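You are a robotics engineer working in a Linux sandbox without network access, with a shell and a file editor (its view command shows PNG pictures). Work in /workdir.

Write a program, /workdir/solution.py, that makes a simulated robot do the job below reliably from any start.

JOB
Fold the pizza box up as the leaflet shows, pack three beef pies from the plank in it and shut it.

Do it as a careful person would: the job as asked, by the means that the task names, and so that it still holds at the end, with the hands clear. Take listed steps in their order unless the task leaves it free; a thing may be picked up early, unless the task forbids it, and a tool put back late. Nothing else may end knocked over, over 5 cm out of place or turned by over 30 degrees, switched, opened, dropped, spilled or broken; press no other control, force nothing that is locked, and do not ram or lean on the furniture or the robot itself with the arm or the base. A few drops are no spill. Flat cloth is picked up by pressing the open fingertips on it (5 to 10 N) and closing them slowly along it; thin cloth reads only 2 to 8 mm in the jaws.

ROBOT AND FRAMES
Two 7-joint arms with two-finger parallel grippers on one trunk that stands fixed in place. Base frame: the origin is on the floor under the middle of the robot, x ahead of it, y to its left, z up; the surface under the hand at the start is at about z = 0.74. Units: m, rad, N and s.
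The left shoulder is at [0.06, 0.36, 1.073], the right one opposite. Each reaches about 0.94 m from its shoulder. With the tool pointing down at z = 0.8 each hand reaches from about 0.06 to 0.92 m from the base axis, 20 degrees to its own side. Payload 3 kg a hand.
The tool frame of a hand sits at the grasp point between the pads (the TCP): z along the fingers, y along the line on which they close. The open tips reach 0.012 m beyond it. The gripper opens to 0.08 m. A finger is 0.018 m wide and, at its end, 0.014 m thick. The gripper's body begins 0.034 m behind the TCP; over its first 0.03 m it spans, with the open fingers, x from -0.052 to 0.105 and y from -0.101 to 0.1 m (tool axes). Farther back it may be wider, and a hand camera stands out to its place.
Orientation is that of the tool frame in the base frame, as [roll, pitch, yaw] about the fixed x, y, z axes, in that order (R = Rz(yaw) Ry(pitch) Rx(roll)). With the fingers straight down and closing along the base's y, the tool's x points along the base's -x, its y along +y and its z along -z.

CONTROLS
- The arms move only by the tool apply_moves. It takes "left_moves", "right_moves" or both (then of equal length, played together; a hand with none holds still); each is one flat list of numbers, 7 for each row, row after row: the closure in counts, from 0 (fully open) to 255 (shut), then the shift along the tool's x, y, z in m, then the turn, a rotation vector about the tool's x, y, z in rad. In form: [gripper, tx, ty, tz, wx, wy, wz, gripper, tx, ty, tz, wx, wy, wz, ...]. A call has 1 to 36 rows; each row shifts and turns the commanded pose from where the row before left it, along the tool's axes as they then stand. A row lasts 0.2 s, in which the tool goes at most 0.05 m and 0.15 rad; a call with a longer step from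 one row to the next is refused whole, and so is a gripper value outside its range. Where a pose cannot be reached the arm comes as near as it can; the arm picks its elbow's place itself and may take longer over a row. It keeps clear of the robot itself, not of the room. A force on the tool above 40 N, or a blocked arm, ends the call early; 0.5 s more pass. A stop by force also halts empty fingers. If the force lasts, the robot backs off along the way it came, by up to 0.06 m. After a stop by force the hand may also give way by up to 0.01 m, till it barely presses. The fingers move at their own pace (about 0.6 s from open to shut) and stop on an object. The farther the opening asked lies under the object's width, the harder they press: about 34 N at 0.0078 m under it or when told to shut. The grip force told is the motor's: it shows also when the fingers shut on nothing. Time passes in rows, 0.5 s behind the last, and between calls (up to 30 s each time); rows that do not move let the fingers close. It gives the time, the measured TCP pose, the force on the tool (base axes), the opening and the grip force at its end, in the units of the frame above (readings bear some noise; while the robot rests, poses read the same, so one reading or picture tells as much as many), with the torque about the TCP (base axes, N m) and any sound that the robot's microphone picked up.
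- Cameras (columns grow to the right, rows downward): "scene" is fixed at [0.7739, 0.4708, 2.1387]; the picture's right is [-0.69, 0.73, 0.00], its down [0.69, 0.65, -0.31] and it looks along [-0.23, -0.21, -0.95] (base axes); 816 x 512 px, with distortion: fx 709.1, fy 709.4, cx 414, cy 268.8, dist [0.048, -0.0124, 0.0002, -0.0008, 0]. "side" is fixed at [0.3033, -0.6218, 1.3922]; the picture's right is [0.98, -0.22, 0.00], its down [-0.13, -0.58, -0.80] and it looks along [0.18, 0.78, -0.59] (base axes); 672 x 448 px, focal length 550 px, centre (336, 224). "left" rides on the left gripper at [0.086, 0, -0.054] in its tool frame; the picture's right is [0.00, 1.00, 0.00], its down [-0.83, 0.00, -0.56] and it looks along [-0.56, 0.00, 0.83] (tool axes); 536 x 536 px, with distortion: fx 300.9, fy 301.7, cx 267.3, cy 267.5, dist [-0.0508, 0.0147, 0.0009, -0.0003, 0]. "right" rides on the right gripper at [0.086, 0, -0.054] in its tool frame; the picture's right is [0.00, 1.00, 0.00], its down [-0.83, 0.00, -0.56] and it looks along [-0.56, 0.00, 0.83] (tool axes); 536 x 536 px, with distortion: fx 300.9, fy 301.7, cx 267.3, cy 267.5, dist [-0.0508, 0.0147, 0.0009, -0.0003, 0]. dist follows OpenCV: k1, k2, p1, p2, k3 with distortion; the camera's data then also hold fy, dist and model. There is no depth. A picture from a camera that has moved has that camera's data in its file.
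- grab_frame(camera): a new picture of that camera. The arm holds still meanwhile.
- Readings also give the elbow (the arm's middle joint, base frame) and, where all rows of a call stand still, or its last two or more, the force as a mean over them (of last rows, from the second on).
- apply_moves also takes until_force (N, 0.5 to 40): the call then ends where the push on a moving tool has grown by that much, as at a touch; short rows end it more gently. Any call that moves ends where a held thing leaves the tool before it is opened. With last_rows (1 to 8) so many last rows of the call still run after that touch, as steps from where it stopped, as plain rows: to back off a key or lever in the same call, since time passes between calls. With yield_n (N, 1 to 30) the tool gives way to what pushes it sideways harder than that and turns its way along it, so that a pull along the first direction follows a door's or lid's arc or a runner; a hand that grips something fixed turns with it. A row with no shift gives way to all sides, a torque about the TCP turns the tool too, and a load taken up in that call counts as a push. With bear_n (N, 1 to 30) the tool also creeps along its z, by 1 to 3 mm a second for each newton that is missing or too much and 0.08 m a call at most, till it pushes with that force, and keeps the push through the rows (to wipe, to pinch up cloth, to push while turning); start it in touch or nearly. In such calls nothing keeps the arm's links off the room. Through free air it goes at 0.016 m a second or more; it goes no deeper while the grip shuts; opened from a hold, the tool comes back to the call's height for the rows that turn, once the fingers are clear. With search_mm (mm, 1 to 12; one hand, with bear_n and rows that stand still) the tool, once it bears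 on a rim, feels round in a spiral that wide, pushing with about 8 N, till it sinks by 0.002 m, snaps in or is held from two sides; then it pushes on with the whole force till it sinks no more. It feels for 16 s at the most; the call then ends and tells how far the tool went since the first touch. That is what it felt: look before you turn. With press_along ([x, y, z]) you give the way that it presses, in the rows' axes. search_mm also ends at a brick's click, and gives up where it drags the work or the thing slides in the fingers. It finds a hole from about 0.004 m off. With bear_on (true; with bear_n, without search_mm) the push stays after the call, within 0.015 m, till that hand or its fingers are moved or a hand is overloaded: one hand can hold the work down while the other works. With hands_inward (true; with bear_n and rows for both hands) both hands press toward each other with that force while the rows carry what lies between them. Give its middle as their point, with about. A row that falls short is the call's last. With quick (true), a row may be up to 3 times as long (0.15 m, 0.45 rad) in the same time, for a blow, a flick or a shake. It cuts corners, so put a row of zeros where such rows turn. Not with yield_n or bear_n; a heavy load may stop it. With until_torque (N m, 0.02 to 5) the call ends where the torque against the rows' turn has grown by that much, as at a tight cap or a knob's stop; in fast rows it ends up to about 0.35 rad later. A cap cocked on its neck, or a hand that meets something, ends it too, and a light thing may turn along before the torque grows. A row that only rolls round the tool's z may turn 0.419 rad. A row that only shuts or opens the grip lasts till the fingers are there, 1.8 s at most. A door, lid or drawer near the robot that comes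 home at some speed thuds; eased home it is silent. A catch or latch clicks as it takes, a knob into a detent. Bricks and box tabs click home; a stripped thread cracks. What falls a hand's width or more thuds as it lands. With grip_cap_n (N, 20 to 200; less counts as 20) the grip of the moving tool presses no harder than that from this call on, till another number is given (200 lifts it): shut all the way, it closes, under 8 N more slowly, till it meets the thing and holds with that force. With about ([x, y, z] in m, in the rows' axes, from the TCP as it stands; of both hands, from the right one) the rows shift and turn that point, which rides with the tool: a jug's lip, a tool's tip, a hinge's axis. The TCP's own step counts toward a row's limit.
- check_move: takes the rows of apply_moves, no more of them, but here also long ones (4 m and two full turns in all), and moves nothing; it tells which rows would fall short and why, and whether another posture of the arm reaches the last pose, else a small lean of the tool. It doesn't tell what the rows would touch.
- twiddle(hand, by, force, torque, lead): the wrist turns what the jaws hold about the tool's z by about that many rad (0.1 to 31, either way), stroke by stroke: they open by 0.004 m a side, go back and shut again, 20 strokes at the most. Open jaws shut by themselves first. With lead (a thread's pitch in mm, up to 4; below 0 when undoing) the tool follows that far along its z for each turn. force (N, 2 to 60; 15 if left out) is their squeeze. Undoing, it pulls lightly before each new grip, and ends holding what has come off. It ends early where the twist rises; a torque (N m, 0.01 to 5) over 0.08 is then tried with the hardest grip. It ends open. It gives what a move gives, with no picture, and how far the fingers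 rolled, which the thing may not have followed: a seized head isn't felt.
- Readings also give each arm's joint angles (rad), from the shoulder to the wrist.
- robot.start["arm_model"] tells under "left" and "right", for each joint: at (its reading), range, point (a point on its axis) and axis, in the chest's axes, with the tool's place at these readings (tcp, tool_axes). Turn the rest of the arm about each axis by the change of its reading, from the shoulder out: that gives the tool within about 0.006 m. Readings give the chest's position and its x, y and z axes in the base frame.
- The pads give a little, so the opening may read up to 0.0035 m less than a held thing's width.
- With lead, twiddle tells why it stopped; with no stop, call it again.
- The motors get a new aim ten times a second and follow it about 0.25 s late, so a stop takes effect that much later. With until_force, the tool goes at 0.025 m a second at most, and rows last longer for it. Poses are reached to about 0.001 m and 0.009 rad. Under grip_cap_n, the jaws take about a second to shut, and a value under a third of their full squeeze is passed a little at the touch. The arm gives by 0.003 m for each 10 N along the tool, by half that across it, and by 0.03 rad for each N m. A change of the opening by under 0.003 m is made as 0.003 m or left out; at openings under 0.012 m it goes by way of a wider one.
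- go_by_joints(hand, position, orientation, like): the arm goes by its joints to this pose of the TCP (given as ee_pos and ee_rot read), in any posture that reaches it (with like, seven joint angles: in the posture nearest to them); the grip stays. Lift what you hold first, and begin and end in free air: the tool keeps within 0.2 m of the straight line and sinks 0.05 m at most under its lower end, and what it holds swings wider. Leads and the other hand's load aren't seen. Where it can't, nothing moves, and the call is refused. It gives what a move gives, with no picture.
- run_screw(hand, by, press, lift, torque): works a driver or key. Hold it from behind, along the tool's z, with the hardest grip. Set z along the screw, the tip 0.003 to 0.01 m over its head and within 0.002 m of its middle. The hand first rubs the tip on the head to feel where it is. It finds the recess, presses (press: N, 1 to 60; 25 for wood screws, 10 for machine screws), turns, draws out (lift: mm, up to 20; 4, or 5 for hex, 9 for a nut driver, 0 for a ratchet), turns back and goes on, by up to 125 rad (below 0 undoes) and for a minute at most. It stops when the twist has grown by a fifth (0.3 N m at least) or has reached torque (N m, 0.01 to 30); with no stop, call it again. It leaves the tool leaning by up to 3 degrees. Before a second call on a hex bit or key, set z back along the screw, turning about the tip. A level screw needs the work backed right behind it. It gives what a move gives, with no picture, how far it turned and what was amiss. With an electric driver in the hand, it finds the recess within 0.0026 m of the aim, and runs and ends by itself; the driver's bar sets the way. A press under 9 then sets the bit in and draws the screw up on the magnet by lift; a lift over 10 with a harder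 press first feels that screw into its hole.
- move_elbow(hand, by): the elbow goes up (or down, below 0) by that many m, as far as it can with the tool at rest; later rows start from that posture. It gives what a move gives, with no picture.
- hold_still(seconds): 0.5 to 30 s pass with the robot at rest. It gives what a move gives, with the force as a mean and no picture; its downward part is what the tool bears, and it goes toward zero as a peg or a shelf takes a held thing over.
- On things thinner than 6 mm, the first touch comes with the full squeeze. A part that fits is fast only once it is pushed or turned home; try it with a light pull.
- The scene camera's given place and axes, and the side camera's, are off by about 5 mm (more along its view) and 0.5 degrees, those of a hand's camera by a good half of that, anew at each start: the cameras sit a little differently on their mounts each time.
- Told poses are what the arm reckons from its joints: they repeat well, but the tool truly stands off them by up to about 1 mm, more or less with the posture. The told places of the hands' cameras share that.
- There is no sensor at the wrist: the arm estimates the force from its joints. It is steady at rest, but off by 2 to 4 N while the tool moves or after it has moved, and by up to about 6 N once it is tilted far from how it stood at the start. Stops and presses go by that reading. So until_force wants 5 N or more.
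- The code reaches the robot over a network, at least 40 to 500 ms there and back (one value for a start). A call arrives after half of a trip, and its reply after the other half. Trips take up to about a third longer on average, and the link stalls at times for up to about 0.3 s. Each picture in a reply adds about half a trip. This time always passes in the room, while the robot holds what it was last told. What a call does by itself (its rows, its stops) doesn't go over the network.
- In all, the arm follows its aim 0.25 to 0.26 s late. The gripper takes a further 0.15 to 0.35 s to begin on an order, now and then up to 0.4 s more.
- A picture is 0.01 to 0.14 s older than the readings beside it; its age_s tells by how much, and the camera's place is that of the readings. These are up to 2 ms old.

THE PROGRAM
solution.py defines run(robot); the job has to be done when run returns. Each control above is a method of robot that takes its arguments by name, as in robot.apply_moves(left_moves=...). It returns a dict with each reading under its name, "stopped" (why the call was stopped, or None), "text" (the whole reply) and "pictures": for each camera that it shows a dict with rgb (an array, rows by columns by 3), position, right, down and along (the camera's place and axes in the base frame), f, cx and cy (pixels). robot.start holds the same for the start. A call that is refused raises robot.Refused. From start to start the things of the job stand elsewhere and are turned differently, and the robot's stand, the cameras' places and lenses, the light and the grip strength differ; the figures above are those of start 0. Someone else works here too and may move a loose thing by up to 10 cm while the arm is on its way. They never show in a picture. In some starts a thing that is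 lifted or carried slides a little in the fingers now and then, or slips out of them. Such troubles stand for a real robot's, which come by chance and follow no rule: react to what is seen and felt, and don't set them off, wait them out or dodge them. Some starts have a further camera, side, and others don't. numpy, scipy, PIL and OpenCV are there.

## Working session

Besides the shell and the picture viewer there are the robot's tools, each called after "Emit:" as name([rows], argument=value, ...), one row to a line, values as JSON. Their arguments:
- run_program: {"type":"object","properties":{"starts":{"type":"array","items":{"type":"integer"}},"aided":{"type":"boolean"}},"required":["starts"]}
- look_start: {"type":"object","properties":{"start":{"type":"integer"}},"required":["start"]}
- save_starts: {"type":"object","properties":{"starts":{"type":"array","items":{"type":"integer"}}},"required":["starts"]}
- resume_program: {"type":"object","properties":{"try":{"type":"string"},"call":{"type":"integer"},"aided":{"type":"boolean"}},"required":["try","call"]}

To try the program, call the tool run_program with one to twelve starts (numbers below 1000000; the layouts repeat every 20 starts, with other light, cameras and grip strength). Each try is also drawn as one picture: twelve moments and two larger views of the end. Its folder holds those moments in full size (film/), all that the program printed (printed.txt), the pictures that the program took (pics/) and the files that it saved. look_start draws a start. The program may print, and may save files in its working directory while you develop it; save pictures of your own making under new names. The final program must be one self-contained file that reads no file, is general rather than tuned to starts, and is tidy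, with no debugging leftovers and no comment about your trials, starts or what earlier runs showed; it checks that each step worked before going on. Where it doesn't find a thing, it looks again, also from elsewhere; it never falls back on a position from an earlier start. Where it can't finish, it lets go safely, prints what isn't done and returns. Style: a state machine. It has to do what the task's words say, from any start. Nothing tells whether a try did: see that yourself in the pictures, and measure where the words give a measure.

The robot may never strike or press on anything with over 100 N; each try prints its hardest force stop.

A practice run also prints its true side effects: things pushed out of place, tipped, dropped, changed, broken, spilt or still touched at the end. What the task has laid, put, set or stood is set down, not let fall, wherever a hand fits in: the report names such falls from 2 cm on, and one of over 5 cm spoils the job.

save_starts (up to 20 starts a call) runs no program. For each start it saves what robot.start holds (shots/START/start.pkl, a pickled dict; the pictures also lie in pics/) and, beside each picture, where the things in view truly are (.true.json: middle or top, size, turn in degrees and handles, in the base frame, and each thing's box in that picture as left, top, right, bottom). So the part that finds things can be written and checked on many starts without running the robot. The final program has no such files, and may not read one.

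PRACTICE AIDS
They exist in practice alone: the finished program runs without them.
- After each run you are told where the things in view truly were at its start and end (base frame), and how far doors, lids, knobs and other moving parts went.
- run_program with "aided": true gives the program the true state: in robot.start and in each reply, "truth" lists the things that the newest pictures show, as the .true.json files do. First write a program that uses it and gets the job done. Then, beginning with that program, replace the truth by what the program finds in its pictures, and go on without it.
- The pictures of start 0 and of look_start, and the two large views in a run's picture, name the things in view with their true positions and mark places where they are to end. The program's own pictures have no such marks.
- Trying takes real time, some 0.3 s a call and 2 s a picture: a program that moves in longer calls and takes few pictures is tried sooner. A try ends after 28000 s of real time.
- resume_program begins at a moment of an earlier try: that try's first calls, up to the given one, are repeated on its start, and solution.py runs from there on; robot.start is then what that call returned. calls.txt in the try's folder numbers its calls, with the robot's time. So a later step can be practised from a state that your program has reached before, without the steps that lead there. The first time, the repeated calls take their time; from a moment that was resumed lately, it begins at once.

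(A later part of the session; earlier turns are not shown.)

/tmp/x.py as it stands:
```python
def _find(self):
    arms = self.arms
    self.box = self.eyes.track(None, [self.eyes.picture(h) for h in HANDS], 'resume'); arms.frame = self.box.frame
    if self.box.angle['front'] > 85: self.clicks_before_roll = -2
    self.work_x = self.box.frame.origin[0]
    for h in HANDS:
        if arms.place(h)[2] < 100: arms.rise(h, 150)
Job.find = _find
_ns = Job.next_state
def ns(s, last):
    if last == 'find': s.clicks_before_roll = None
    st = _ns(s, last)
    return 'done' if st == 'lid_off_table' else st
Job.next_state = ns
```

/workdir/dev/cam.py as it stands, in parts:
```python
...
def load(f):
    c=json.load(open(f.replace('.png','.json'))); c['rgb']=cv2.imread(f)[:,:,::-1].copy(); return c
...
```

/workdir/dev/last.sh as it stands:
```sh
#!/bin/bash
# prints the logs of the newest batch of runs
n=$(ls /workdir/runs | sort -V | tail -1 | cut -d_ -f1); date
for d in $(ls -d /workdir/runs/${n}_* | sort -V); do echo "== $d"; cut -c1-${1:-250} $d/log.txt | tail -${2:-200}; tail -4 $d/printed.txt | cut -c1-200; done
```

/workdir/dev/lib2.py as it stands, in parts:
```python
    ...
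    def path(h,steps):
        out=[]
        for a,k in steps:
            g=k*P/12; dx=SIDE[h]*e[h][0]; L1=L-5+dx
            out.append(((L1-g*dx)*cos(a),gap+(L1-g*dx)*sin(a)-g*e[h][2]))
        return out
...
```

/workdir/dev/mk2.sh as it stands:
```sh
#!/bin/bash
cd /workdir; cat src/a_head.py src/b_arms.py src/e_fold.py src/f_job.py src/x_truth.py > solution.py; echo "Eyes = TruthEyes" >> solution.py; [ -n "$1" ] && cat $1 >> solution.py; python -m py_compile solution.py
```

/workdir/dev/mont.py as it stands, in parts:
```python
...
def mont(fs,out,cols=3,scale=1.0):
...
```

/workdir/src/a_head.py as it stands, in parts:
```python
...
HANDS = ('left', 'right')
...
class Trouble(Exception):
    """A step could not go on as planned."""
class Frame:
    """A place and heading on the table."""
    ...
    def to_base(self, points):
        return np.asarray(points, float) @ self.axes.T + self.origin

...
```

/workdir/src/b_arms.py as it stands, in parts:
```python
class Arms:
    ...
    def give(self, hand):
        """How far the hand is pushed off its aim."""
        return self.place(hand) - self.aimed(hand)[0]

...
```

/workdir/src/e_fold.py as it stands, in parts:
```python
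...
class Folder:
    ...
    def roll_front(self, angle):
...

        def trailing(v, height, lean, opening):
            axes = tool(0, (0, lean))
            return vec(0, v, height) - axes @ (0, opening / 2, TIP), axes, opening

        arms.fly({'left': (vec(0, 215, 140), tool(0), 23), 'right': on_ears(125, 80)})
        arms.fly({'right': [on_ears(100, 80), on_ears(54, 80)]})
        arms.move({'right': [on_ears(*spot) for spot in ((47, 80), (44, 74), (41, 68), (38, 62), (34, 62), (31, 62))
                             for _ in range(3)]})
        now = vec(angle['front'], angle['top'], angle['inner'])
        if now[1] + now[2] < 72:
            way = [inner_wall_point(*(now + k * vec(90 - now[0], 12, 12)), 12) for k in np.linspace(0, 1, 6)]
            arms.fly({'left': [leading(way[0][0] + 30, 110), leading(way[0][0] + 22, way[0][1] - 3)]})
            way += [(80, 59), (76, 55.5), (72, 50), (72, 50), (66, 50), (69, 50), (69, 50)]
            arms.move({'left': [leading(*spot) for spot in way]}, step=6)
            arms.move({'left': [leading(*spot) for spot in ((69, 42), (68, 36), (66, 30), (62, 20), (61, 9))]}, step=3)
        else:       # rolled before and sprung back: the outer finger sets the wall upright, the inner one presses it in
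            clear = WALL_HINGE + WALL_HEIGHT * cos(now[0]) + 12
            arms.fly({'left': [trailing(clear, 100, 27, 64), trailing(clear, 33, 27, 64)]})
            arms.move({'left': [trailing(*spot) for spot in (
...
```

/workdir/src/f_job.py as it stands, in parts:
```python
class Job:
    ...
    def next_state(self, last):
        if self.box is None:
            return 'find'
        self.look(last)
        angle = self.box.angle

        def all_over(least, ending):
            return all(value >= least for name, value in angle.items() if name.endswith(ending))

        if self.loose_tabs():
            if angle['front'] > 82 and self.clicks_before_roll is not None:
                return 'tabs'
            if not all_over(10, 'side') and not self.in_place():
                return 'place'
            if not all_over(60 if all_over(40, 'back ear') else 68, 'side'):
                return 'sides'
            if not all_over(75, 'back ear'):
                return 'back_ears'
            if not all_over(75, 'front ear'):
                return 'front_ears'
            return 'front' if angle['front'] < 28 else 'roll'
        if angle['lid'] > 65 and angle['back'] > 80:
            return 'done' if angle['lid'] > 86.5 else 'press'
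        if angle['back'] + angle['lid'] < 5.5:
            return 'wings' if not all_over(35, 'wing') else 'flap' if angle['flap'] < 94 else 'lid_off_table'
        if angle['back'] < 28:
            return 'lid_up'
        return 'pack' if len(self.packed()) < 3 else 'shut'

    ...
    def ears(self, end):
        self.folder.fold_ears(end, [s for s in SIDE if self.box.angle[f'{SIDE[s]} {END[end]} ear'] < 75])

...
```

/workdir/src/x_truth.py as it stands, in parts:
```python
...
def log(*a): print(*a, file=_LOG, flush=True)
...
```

```bash
cd /workdir; head -24 runs/076*/trace.txt | cut -c1-200; ls runs/076*/pics | head -20 | tr '\n' ' '
```

```text
226 view/look l[-0 70 200] e[-0.3 -0.1 -0.4] F[1 1 -2] w80 r[ 0 -230 200] e[0.5 -0.1 -0.5] F[-0 -1 -1] w80 elb 48 5 y316 inner=56 top=52 nFe=88 fFe=88 front=51 fS=82 nS=80
230 fold_ears/ears r[-1 -189 140] e[-0.8 0.6 0.4] F[-0 -0 0] w0 l[1 176 142] e[1.1 0.8 1.5] F[2 2 -1] w80 elb 3 5 y323 nBe=91 fBe=90
232 press/fold_ears l[-1 175 17] e[-0.5 0.3 -0.6] F[0 0 -0] w80 elb 71 5 y332 
234 press/fold_ears l[1 175 12] e[1.5 0.3 6 ] F[-0 3 16] w80 elb 71 5 y331 
235 fold_ears/ears r[121 -149 28] e[-0.2 -0.2 -0.1] F[-0 -2 1] w0 elb 71 -54 y331 
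239 fold_ears/ears r[64 -57 30] e[-0.9 -0 -1.1] F[0 -1 2] w0 elb 71 -59 y331 fBe=151 fS=78
246 fold_ears/ears r[56 -129 90] e[-0 -0.8 -0.1] F[0 -0 -0] w0 elb 71 -42 y331 fBe=77
248 fold_ears/ears r[-121 -149 29] e[-0.3 0.5 0.8] F[-0 -0 1] w0 elb 72 -61 y331 
252 fold_ears/ears r[-65 -57 31] e[0.2 0 -0.1] F[-1 -1 1] w0 elb 72 -74 y331 nBe=158 front=49 nS=77
259 fold_ears/ears r[-55 -128 90] e[0.4 -0.2 -0.4] F[-1 -2 -0] w0 elb 71 -33 y330 nBe=93
260 fold_ears/ears r[-0 -190 120] e[-0.3 0.2 -0.4] F[-2 -0 -1] w0 elb 71 -11 y330 
262 rise/fold_ears l[-0 174 110] e[-0 -0.6 0.4] F[-0 1 -1] w80 elb 33 -10 y337 
265 view/look l[-1 69 199] e[-0.7 -0.9 -1.3] F[2 2 -0] w80 r[ 1 -230 200] e[1.5 -0.2 -0.2] F[-0 -0 -0] w80 elb 52 12 y318 
270 roll_front/roll l[0 214 141] e[0.4 -0.6 0.7] F[1 1 -0] w23 r[-2 -94 137] e[-1.6 -0.6 -0.4] F[0 -1 0] w80 elb 1 -50 y334 
271 roll_front/roll r[1 -93 66] e[0.7 0.1 -0.4] F[-1 -1 1] w80 elb 1 -85 y334 
276 roll_front/roll r[-1 -93 44] e[-0.6 0.2 0.9] F[0 -1 1] w61 elb 1 -91 y334 nS=80
278 roll_front/roll l[0 118 58] e[0.4 0.5 -0.1] F[1 0 1] w64 elb 105 -91 y364 
285 roll_front/roll l[-0 87 21] e[-0 0 0.3] F[1 1 1] w23 elb -17 -91 y228 inner=59 front=10 fFe=91 nFe=91 fS=82
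285 roll_front/roll l[-0 87 21] e[-0 0 0.3] F[1 1 1] w23 elb -17 -91 y228 
286 rise/roll_front r[-0 -94 111] e[-0 -0.7 0.6] F[0 0 -1] w61 elb -18 -67 y227 
290 seat_tabs/roll l[0 93 25] e[0.1 0.1 -0.1] F[1 -0 -1] w8 elb -17 -67 y232 top=47 inner=54
292 seat_tabs/roll l[0 94 16] e[0.2 0.7 0.6] F[0 1 1] w8 elb -17 -67 y228 top=53 inner=59 front=0
294 seat_tabs/roll l[1 93 15] e[0.8 -0 4 ] F[-4 3 11] w8 elb -18 -67 y227 top=49 inner=64
294 seat_tabs/roll l[1 93 15] e[0.8 -0 4 ] F[-4 3 11] w8 elb -18 -67 y227 
158_left.json 158_left.png 159_right.json 159_right.png 163_left.json 163_left.png 164_right.json 164_right.png 183_left.json 183_left.png 184_right.json 184_right.png 211_left.json 211_left.png 212_right.json 212_right.png 223_left.json 223_left.png 224_right.json 224_right.png 
```

```bash
cd /workdir; python - <<'EOF'
def sub(path, old, new):
    s = open(path).read(); assert s.count(old) == 1, (path, old[:60], s.count(old)); open(path, 'w').write(s.replace(old, new))
sub('src/e_fold.py', """                             for _ in range(3)]})
""", """                             for _ in range(3)]})
        if arms.give('right')[2] < 4:
            raise Trouble('the holding hand did not come down on the back ears')
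""")
sub('src/f_job.py', "all_over(75, 'back ear')", "all_over(82, 'back ear')")
sub('src/f_job.py', "all_over(75, 'front ear')", "all_over(82, 'front ear')")
sub('src/f_job.py', "ear'] < 75]", "ear'] < 82]")
EOF
echo "_ANG.update({'far back ear': 91, 'near back ear': 91})" >> /tmp/x.py; dev/mk2.sh /tmp/x.py
```

```text
(no output)
```

Emit:
resume_program(try="074_start3", call=128, aided=true)

```text
start 3: the program ran to its end; ended at 328 s after 51 calls; force stops 0; side effects: none; picture: runs/077_start3/film.png
truly, at the start (base frame, m): pizza box middle [0.437, 0.067, 0.741], turned -173.0 degrees; beef pie middle [0.401, 0.397, 0.766], turned -26.0 degrees; pizza box inside top [0.437, 0.066, 0.743], turned -173.0 degrees; beef pie middle [0.492, 0.359, 0.766], turned -66.0 degrees; beef pie middle [0.589, 0.344, 0.766], turned -106.0 degrees; plank middle [0.493, 0.365, 0.746], turned 74.0 degrees; pizza box left side middle [0.552, 0.082, 0.741], turned to 0.0 degrees (shut 90.0, open 0.0); pizza box back wall middle [0.453, -0.052, 0.741], turned to -0.0 degrees (shut 90.0, open 0.0); pizza box left back ear middle [0.567, -0.037, 0.741], turned to 0.0 degrees (shut 90.0, open 0.0); pizza box front wall middle [0.421, 0.187, 0.741], turned to -0.0 degrees (shut 90.0, open 0.0); pizza box left front ear middle [0.535, 0.204, 0.741], turned to -0.0 degrees (shut 90.0, open 0.0); pizza box right side middle [0.322, 0.052, 0.741], turned to 0.0 degrees (shut 90.0, open 0.0); pizza box wall top middle [0.418, 0.214, 0.741], turned to -0.0 degrees (shut 90.0, open 0.0); pizza box inner wall middle [0.414, 0.241, 0.741], turned to 0.0 degrees (shut 90.0, open 0.0); pizza box right back ear middle [0.338, -0.067, 0.741], turned to 0.0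 degrees (shut 90.0, open 0.0); pizza box right front ear middle [0.306, 0.174, 0.741], turned to -0.0 degrees (shut 90.0, open 0.0)
truly, at the end (base frame, m): pizza box middle [0.438, -0.012, 0.742], turned 180.0 degrees; beef pie middle [0.401, 0.397, 0.766], turned -26.0 degrees; pizza box inside top [0.438, -0.014, 0.743], turned 180.0 degrees; beef pie middle [0.492, 0.359, 0.766], turned -66.0 degrees; beef pie middle [0.589, 0.344, 0.766], turned -106.0 degrees; pizza box wall top middle [0.439, 0.082, 0.79], turned to 80.3 degrees (shut 90.0, open 0.0); pizza box inner wall middle [0.439, 0.078, 0.767], turned to 98.8 degrees (shut 90.0, open 0.0); pizza box front wall middle [0.439, 0.085, 0.766], turned to 89.5 degrees (shut 90.0, open 0.0); pizza box right front ear middle [0.376, 0.082, 0.766], turned to 89.6 degrees (shut 90.0, open 0.0); pizza box lid middle [0.436, -0.248, 0.741], turned to 0.0 degrees (shut 90.0, open 0.0); pizza box lid flap middle [0.436, -0.336, 0.761], turned to 101.8 degrees (shut 90.0, open 0.0); pizza box right side middle [0.346, -0.011, 0.766], turned to 88.7 degrees (shut 90.0, open 0.0); pizza box right lid wing middle [0.336, -0.251, 0.755], turned to 44.1 degrees (shut 90.0, open 0.0); pizza box left side middle [0.53, -0.013, 0.766], turned to 88.7 degrees (shut 90.0, open 0.0); pizza box left lid wing middle [0.537, -0.252, 0.755], turned to 44.2 degrees (shut 90.0, open 0.0); pizza box back wall middle [0.437, -0.133, 0.742], turned to -0.0 degrees (shut 90.0, open 0.0)
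truly, parts that move: pizza box left side turns from 90 (shut) to 0 (open) degrees: 0 at the start, 0 to 92 on the way, 88.7 at the end; pizza box back wall turns from 90 (shut) to 0 (open) degrees: -0 at the start, -0.1 to 0.2 on the way, -0 at the end; pizza box left back ear turns from 90 (shut) to 0 (open) degrees: 0 at the start, 0 to 96 on the way, 90.4 at the end; pizza box front wall turns from 90 (shut) to 0 (open) degrees: -0 at the start, -0 to 90 on the way, 89.5 at the end; pizza box left front ear turns from 90 (shut) to 0 (open) degrees: -0 at the start, -0 to 89.6 on the way, 89.6 at the end; pizza box right side turns from 90 (shut) to 0 (open) degrees: 0 at the start, 0 to 92 on the way, 88.7 at the end; pizza box wall top turns from 90 (shut) to 0 (open) degrees: -0 at the start, -0 to 80.7 on the way, 80.3 at the end; pizza box inner wall turns from 90 (shut) to 0 (open) degrees: 0 at the start, 0 to 109.7 on the way, 98.8 at the end
The box is folded, packed and shut.
```

```bash
cd /workdir; dev/last.sh; grep -E "roll_front|seat_tabs|wings|bend_pair" runs/077*/trace.txt | cut -c1-200 | head -24
```

```text
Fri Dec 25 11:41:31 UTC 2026
== /workdir/runs/077_start3
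resume        t=0 box 438 -13 -0.1 fS=82 nS=80 fFe=88 nFe=88 fBe=91 nBe=91 front=51 top=52 inner=56
find          t=226 box 438 -13 -0.1 
  NOTE t=253 heard: click, click
roll          t=261 box 436 -12 -0.3 fS=89 nS=89 nFe=90 front=90 top=80 inner=99
wings         t=288 box 436 -12 -0.4 fW=44 nW=44
flap          t=326 box 438 -12 -0.5 flap=102
The box is folded, packed and shut.
230 roll_front/roll l[1 214 141] e[0.9 -0.5 1.1] F[2 2 -1] w23 r[-1 -94 137] e[-0.6 -0.6 -0.3] F[-1 -0 1] w80 elb -6 -15 y326 nBe=91 fBe=90
232 roll_front/roll r[-1 -93 67] e[-0.7 -0.1 0.6] F[-0 1 -1] w80 elb -7 -46 y325 
236 roll_front/roll r[1 -92 51] e[1.1 1.2 7.8] F[-6 -2 22] w58 elb -7 -50 y325 fS=92 nS=92
238 roll_front/roll l[-1 117 58] e[-0.8 0.9 -0.2] F[-0 2 -1] w64 elb 93 -50 y340 fBe=92
245 roll_front/roll l[1 87 22] e[0.6 0.5 0.5] F[2 -1 3] w23 elb -28 -50 y209 inner=93 front=88 top=72 nFe=90 fBe=96 nBe=97
246 rise/roll_front r[-0 -93 109] e[-0.1 -0 -0.6] F[0 -0 -1] w62 elb -28 -32 y209 inner=88 top=75 nBe=92 fBe=91 fS=89 nS=89
250 seat_tabs/roll l[0 94 24] e[0.3 1 -0.9] F[2 1 -2] w9 elb -29 -32 y213 inner=110 top=70
252 seat_tabs/roll l[1 93 18] e[1.1 -0.1 3.1] F[-0 1 8] w9 elb -29 -32 y210 inner=102 top=78
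253 seat_tabs/roll l[1 93 18] e[1.2 -0.3 6.6] F[-2 2 17] w9 elb -28 -32 y210 inner=100 top=81
256 seat_tabs/roll l[0 93 26] e[0.3 0.1 0.1] F[1 -0 1] w70 elb -30 -32 y213 
257 seat_tabs/roll l[1 93 120] e[0.7 -0.1 0.1] F[-0 2 -2] w70 elb -17 -32 y267 
264 line_up/fold_wings l[-152 -219 118] e[-2.2 1.1 -1.9] F[0 2 -2] w80 r[150 -259 119] e[0.3 0.8 -0.9] F[0 -2 0] w80 elb -13 -25 y139 
276 fold_wings/wings l[-141 -240 13] e[-0.5 -0 -0.8] F[1 1 -3] w40 r[140 -240 14] e[-0.1 -0.1 0.1] F[-1 0 -0] w40 elb -90 -8 y66 
278 bend_pair/fold_wings l[-120 -241 36] e[-5 -1.4 2.8] F[-12 3 6] w40 r[120 -240 37] e[4.5 -0.1 4.1] F[10 -1 4] w40 elb -88 -7 y71 fW=56 nW=53
280 bend_pair/fold_wings l[-97 -241 42] e[-1.9 -1.2 1.4] F[-4 1 2] w40 r[98 -240 42] e[2.7 -0.2 1.4] F[6 0 2] w40 elb -90 -7 y69 fW=90 nW=90
281 fold_wings/wings l[-139 -240 32] e[0.6 -0 0.3] F[-1 2 -0] w40 r[140 -240 32] e[-0.1 0.4 -0.1] F[-0 -1 1] w40 elb -91 -7 y72 fW=44 nW=44
284 fall_out/fold_wings l[-75 -111 141] e[0.6 -0.8 0.8] F[1 2 -2] w40 r[76 -370 140] e[0.2 -0.3 0.2] F[-0 1 -1] w40 elb -64 0 y171 
```

```bash
cd /workdir; python - <<'EOF'
import pickle, glob
D = pickle.load(open('runs/074_start4/data.pkl','rb'))
for d in D: print(d['tag'], [(v['name'], v['n']) for v in d['views']])
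print({k:(v if k!='truth' else len(v)) for k,v in D[2]['views'][0].items()})
print(sorted(glob.glob('runs/074_start4/pics/*.png'))[:30])
EOF
cat dev/mont.py
```

```text
first [('left', 0), ('right', 1), ('scene', 2), ('side', 3)]
calib [('left', 0), ('right', 1), ('left', 4), ('right', 5), ('left', 6), ('right', 7), ('left', 8), ('right', 9), ('scene', 10), ('side', 11)]
find [('left', 12), ('right', 13), ('scene', 14), ('side', 15)]
feel [('left', 16), ('right', 17), ('scene', 18), ('side', 19)]
place [('left', 20), ('right', 21), ('scene', 22), ('side', 23)]
sides [('left', 24), ('right', 25), ('scene', 26), ('side', 27)]
back_ears [('left', 28), ('right', 29), ('scene', 30), ('side', 31)]
front_ears [('left', 32), ('right', 33), ('scene', 34), ('side', 35)]
front [('left', 36), ('right', 37), ('scene', 38), ('side', 39)]
roll [('left', 40), ('right', 41), ('scene', 42), ('side', 43)]
wings [('left', 44), ('right', 45), ('scene', 46), ('side', 47)]
flap [('left', 48), ('right', 49), ('scene', 50), ('side', 51)]
flap [('left', 52), ('right', 53), ('scene', 54), ('side', 55)]
lid_off_table [('left', 56), ('right', 57), ('scene', 58), ('side', 59)]
lid_up [('left', 60), ('right', 61), ('scene', 62), ('side', 63)]
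pie [('left', 64)]
held [('left', 65)]
pack [('left', 66), ('right', 67), ('scene', 68), ('side', 69)]
pie [('left', 70)]
held [('left', 71)]
pack [('left', 72), ('right', 73), ('scene', 74), ('side', 75)]
pie [('left', 76)]
held [('left', 77)]
pack [('left', 78), ('right', 79), ('scene', 80), ('side', 81)]
shut [('left', 82), ('right', 83), ('scene', 84), ('side', 85)]
press [('left', 86), ('right', 87), ('scene', 88), ('side', 89)]
{'position': array([0.387 , 0.1533, 1.0202]), 'right': array([ 0.178 ,  0.9841, -0.0025]), 'down': array([ 0.9538, -0.1719,  0.2467]), 'along': array([ 0.2422, -0.0462, -0.9691]), 'f': 300.9, 'cx': 267.3, 'cy': 267.5, 'fy': 301.7, 'dist': array([-0.0508,  0.0147,  0.0009, -0.0003,  0.    ]), 'model': 'radial', 'age_s': 0.105, 'truth': 16, 'name': 'left', 'n': 12, 'time': 21.6}
['runs/074_start4/pics/000_left.png', 'runs/074_start4/pics/000_right.png', 'runs/074_start4/pics/000_scene.png', 'runs/074_start4/pics/000_side.png', 'runs/074_start4/pics/002_left.png', 'runs/074_start4/pics/003_right.png', 'runs/074_start4/pics/004_scene.png', 'runs/074_start4/pics/005_side.png', 'runs/074_start4/pics/007_left.png', 'runs/074_start4/pics/008_right.png', 'runs/074_start4/pics/011_left.png', 'runs/074_start4/pics/012_right.png', 'runs/074_start4/pics/015_left.png', 'runs/074_start4/pics/016_right.png', 'runs/074_start4/pics/017_scene.png', 'runs/074_start4/pics/018_side.png', 'runs/074_start4/pics/020_left.png', 'runs/074_start4/pics/021_right.png', 'runs/074_start4/pics/022_scene.png', 'runs/074_start4/pics/023_side.png', 'runs/074_start4/pics/025_left.png', 'runs/074_start4/pics/026_right.png', 'runs/074_start4/pics/027_scene.png', 'runs/074_start4/pics/028_side.png', 'runs/074_start4/pics/041_left.png', 'runs/074_start4/pics/042_right.png', 'runs/074_start4/pics/043_scene.png',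 'runs/074_start4/pics/044_side.png', 'runs/074_start4/pics/061_left.png', 'runs/074_start4/pics/062_right.png']
import sys,glob
from PIL import Image, ImageDraw
def mont(fs,out,cols=3,scale=1.0):
    ims=[Image.open(f).convert('RGB') for f in fs]
    ims=[i.resize((int(i.width*scale),int(i.height*scale)),Image.LANCZOS) for i in ims]
    w=max(i.width for i in ims);h=max(i.height for i in ims)
    W=Image.new('RGB',(w*min(cols,len(ims)),h*((len(ims)+cols-1)//cols)))
    for k,(i,f) in enumerate(zip(ims,fs)):
        ImageDraw.Draw(i).text((3,3),f.split('/')[-1],fill=(255,255,0))
        W.paste(i,((k%cols)*w,(k//cols)*h))
    W.save(out)
if __name__=='__main__':
    mont(sys.argv[4:],sys.argv[1],int(sys.argv[2]),float(sys.argv[3]))
```

```bash
cd /workdir; cat > dev/ds.py <<'EOF'
import pickle, glob, os, json, cv2, numpy as np
def load(run):
    D = pickle.load(open(run+'/data.pkl','rb'))
    files = [f for f in sorted(glob.glob(run+'/pics/*.png'), key=lambda f: int(os.path.basename(f).split('_')[0])) if not os.path.basename(f).startswith('000_')]
    for d in D:
        for v in d['views']:
            v['file'] = files[v['n']] if v['n'] < len(files) else None
            assert v['file'] is None or v['name'] in v['file'], (v['file'], v['name'])
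    return D
def rgb(v): return dict(v, rgb=cv2.imread(v['file'])[..., ::-1].copy())
EOF
python - <<'EOF'
import sys; sys.path.insert(0,'dev')
from ds import *; from mont import mont
D = load('runs/074_start4')
fs=[]
for i in (0,5,8,9,12,14):
    fs += [v['file'] for v in D[i]['views'][:2]]
mont(fs,'/tmp/m.png',4,0.75)
EOF
```

```text
(no output)
```

View /tmp/m.png

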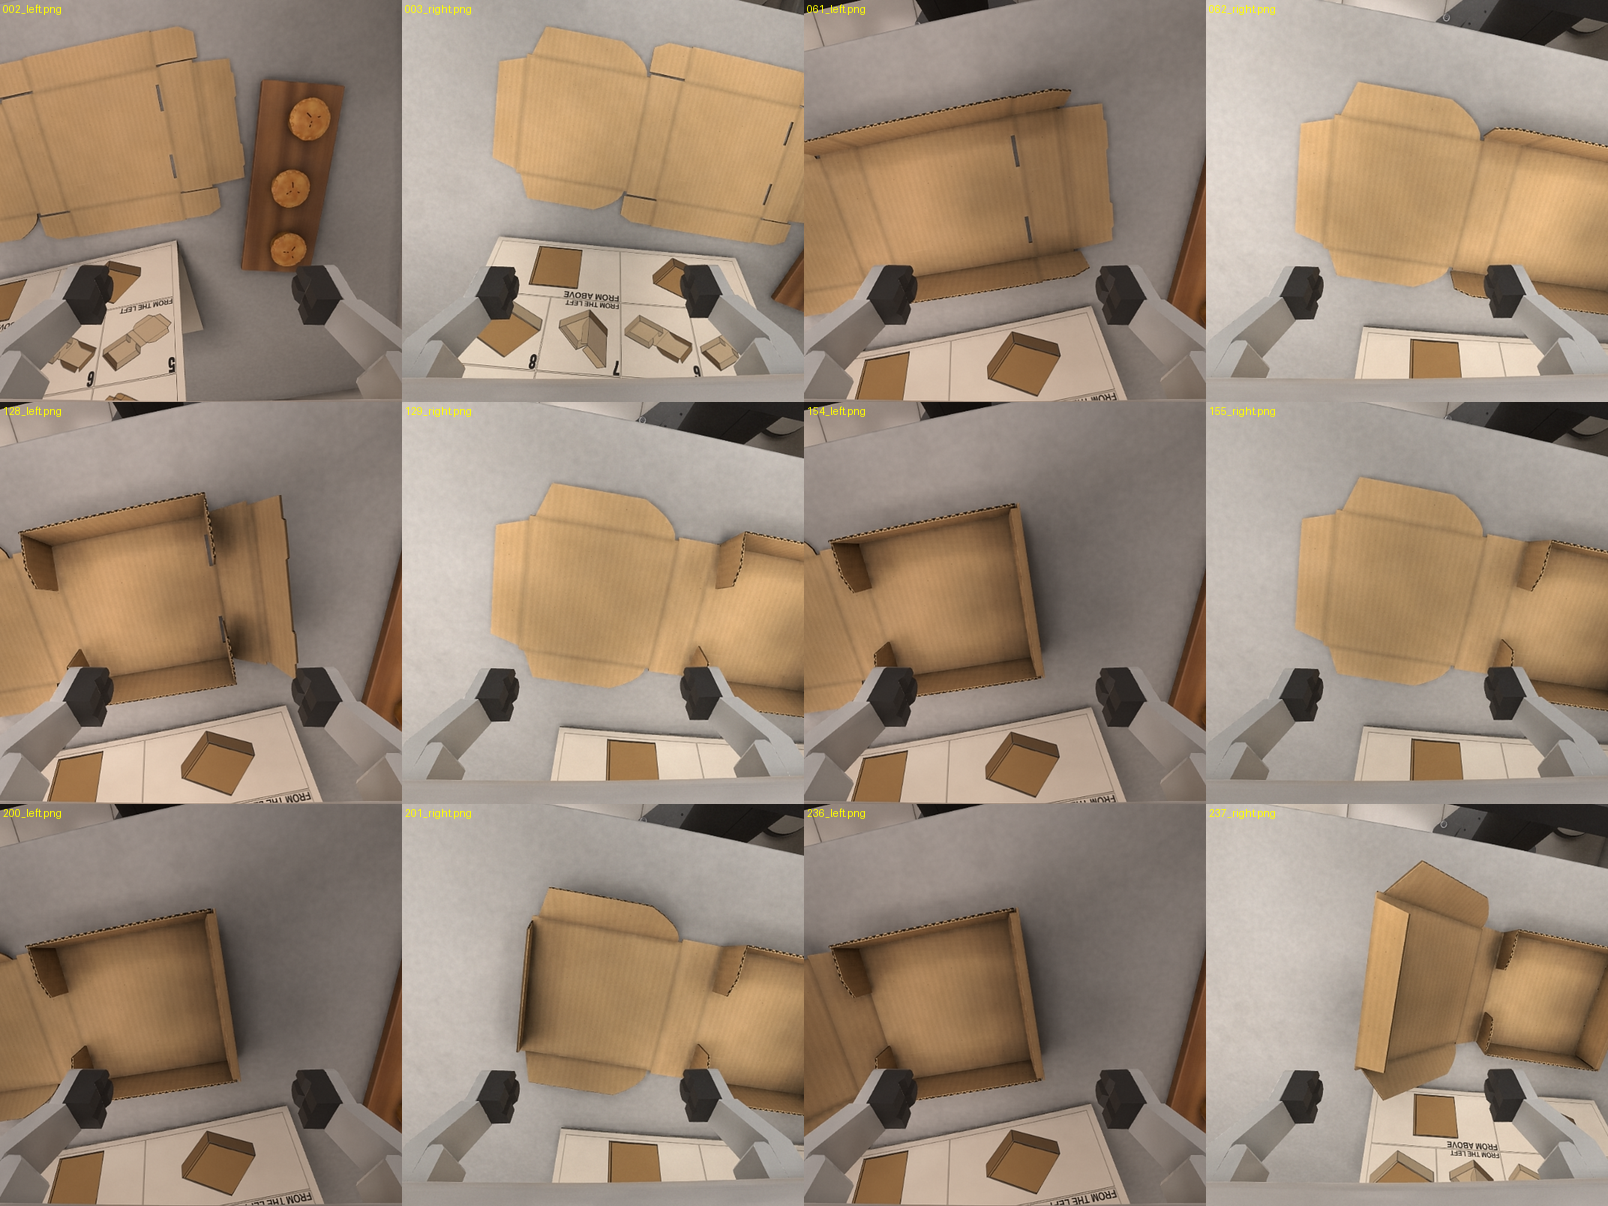

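```bash
cd /workdir; cat > /tmp/c.py <<'EOF'
import sys; sys.path.insert(0,'dev')
from ds import *
exec(open('src/a_head.py').read())
def proj(v, P):
    R = np.array([v['right'], v['down'], v['along']]); c = (np.asarray(P,float)-1000*np.array(v['position']))@R.T
    K = np.array([[v['f'],0,v['cx']],[0,v.get('fy',v['f']),v['cy']],[0,0,1]])
    return cv2.projectPoints(c.reshape(-1,3), np.zeros(3), np.zeros(3), K, np.array(v.get('dist',[0]*5),float))[0][:,0]
def col(v, P):
    p = proj(v,P).round().astype(int); H,W = v['rgb'].shape[:2]; p = p[(p[:,0]>=0)&(p[:,0]<W)&(p[:,1]>=0)&(p[:,1]<(340 if v['name'] in HANDS else H))]
    if len(p) < 3: return '      -       '
    c = np.median(v['rgb'][p[:,1],p[:,0]].astype(float),0); l = np.log(c)
    return '%3.0f %5.2f %5.2f'%(c[1], l[0]-l[1], l[1]-l[2])
for s in range(8):
    D = load('runs/074_start%d'%s); d = D[0]; F = Frame(*d['pose'])
    for v in d['views'][:3]:
        v = rgb(v); g = np.mgrid[-1:1:7j,-1:1:7j].reshape(2,-1).T; z = np.zeros((49,1))
        card = F.to_base(np.c_[g*(70,80)+(0,-100), z+3]); tab = F.to_base(np.c_[g*(8,150)+(-160,-100), z])
        pies = np.array(d['pies']); 
        pie = np.concatenate([p+np.c_[g*13, z+12] for p in pies]); o = pies[np.argsort(pies[:,0])]; pl = np.concatenate([(a+b)/2+np.c_[g*6, z-14] for a,b in zip(o,o[1:])])
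        print(s, '%-6s'%v['name'], '| table', col(v,tab), '| card', col(v,card), '| plank', col(v,pl), '| pie', col(v,pie))
EOF
python /tmp/c.py; python - <<'EOF'
import sys; sys.path.insert(0,'/workdir/dev')
from ds import *; from mont import mont
D = load('/workdir/runs/074_start4')
fs=[D[15]['views'][0]['file'], D[16]['views'][0]['file']]+[v['file'] for i in (23,24,25) for v in D[i]['views'][:2]]
mont(fs,'/tmp/m.png',4,0.75)
EOF
```

```text
0 left   | table 135 -0.05 -0.05 | card 124  0.14  0.27 | plank  54  0.33  0.38 | pie  84  0.40  0.65
0 right  | table 134 -0.07 -0.08 | card 125  0.13  0.25 | plank       -        | pie       -       
0 scene  | table 152 -0.05 -0.04 | card  92  0.00 -0.01 | plank  64  0.26  0.25 | pie  90  0.34  0.51
1 left   | table 131  0.02  0.00 | card 128  0.20  0.32 | plank  70  0.38  0.43 | pie  97  0.43  0.67
1 right  | table 111 -0.02  0.00 | card 107  0.19  0.32 | plank       -        | pie       -       
1 scene  | table 123  0.01  0.02 | card 118  0.21  0.34 | plank  73  0.34  0.40 | pie 100  0.41  0.63
2 left   | table 122  0.01 -0.03 | card 124  0.19  0.28 | plank       -        | pie       -       
2 right  | table 118  0.00 -0.01 | card 125  0.20  0.31 | plank       -        | pie       -       
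2 scene  | table 192  0.01  0.01 | card 124  0.07  0.01 | plank  59  0.33  0.36 | pie  89  0.39  0.66
3 left   | table 167 -0.03 -0.01 | card 143  0.14  0.30 | plank  70  0.31  0.40 | pie  98  0.38  0.65
3 right  | table 155 -0.01  0.00 | card 144  0.18  0.33 | plank       -        | pie       -       
3 scene  | table 121  0.04  0.02 | card 104  0.22  0.33 | plank  50  0.22  0.24 | pie  68  0.44  0.37
4 left   | table 150  0.08  0.05 | card 134  0.26  0.37 | plank  62  0.44  0.46 | pie  95  0.48  0.70
4 right  | table 173  0.03  0.04 | card 153  0.22  0.35 | plank       -        | pie       -       
4 scene  | table 167  0.01  0.01 | card 142  0.20  0.32 | plank  60  0.38  0.41 | pie 101  0.40  0.64
5 left   | table 158 -0.05 -0.03 | card 136  0.13  0.28 | plank  76  0.27  0.36 | pie 109  0.34  0.60
5 right  | table 131 -0.06 -0.02 | card 128  0.14  0.29 | plank       -        | pie       -       
5 scene  | table 126 -0.02 -0.02 | card 125  0.11  0.05 | plank 183  0.02  0.01 | pie 177  0.03  0.01
6 left   | table  85 -0.04 -0.07 | card 136  0.14  0.27 | plank  70  0.32  0.34 | pie 100  0.37  0.56
6 right  | table 112 -0.03 -0.01 | card 124  0.14  0.28 | plank       -        | pie       -       
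6 scene  | table 133  0.02  0.02 | card 195  0.02  0.03 | plank  60  0.34  0.33 | pie  90  0.39  0.61
7 left   | table       -        | card 123  0.22  0.33 | plank  62  0.37  0.44 | pie  96  0.45  0.67
7 right  | table 106  0.03  0.02 | card 108  0.23  0.33 | plank       -        | pie       -       
7 scene  | table 113  0.02  0.04 | card 119  0.20  0.36 | plank  50  0.37  0.47 | pie  88  0.41  0.65
```

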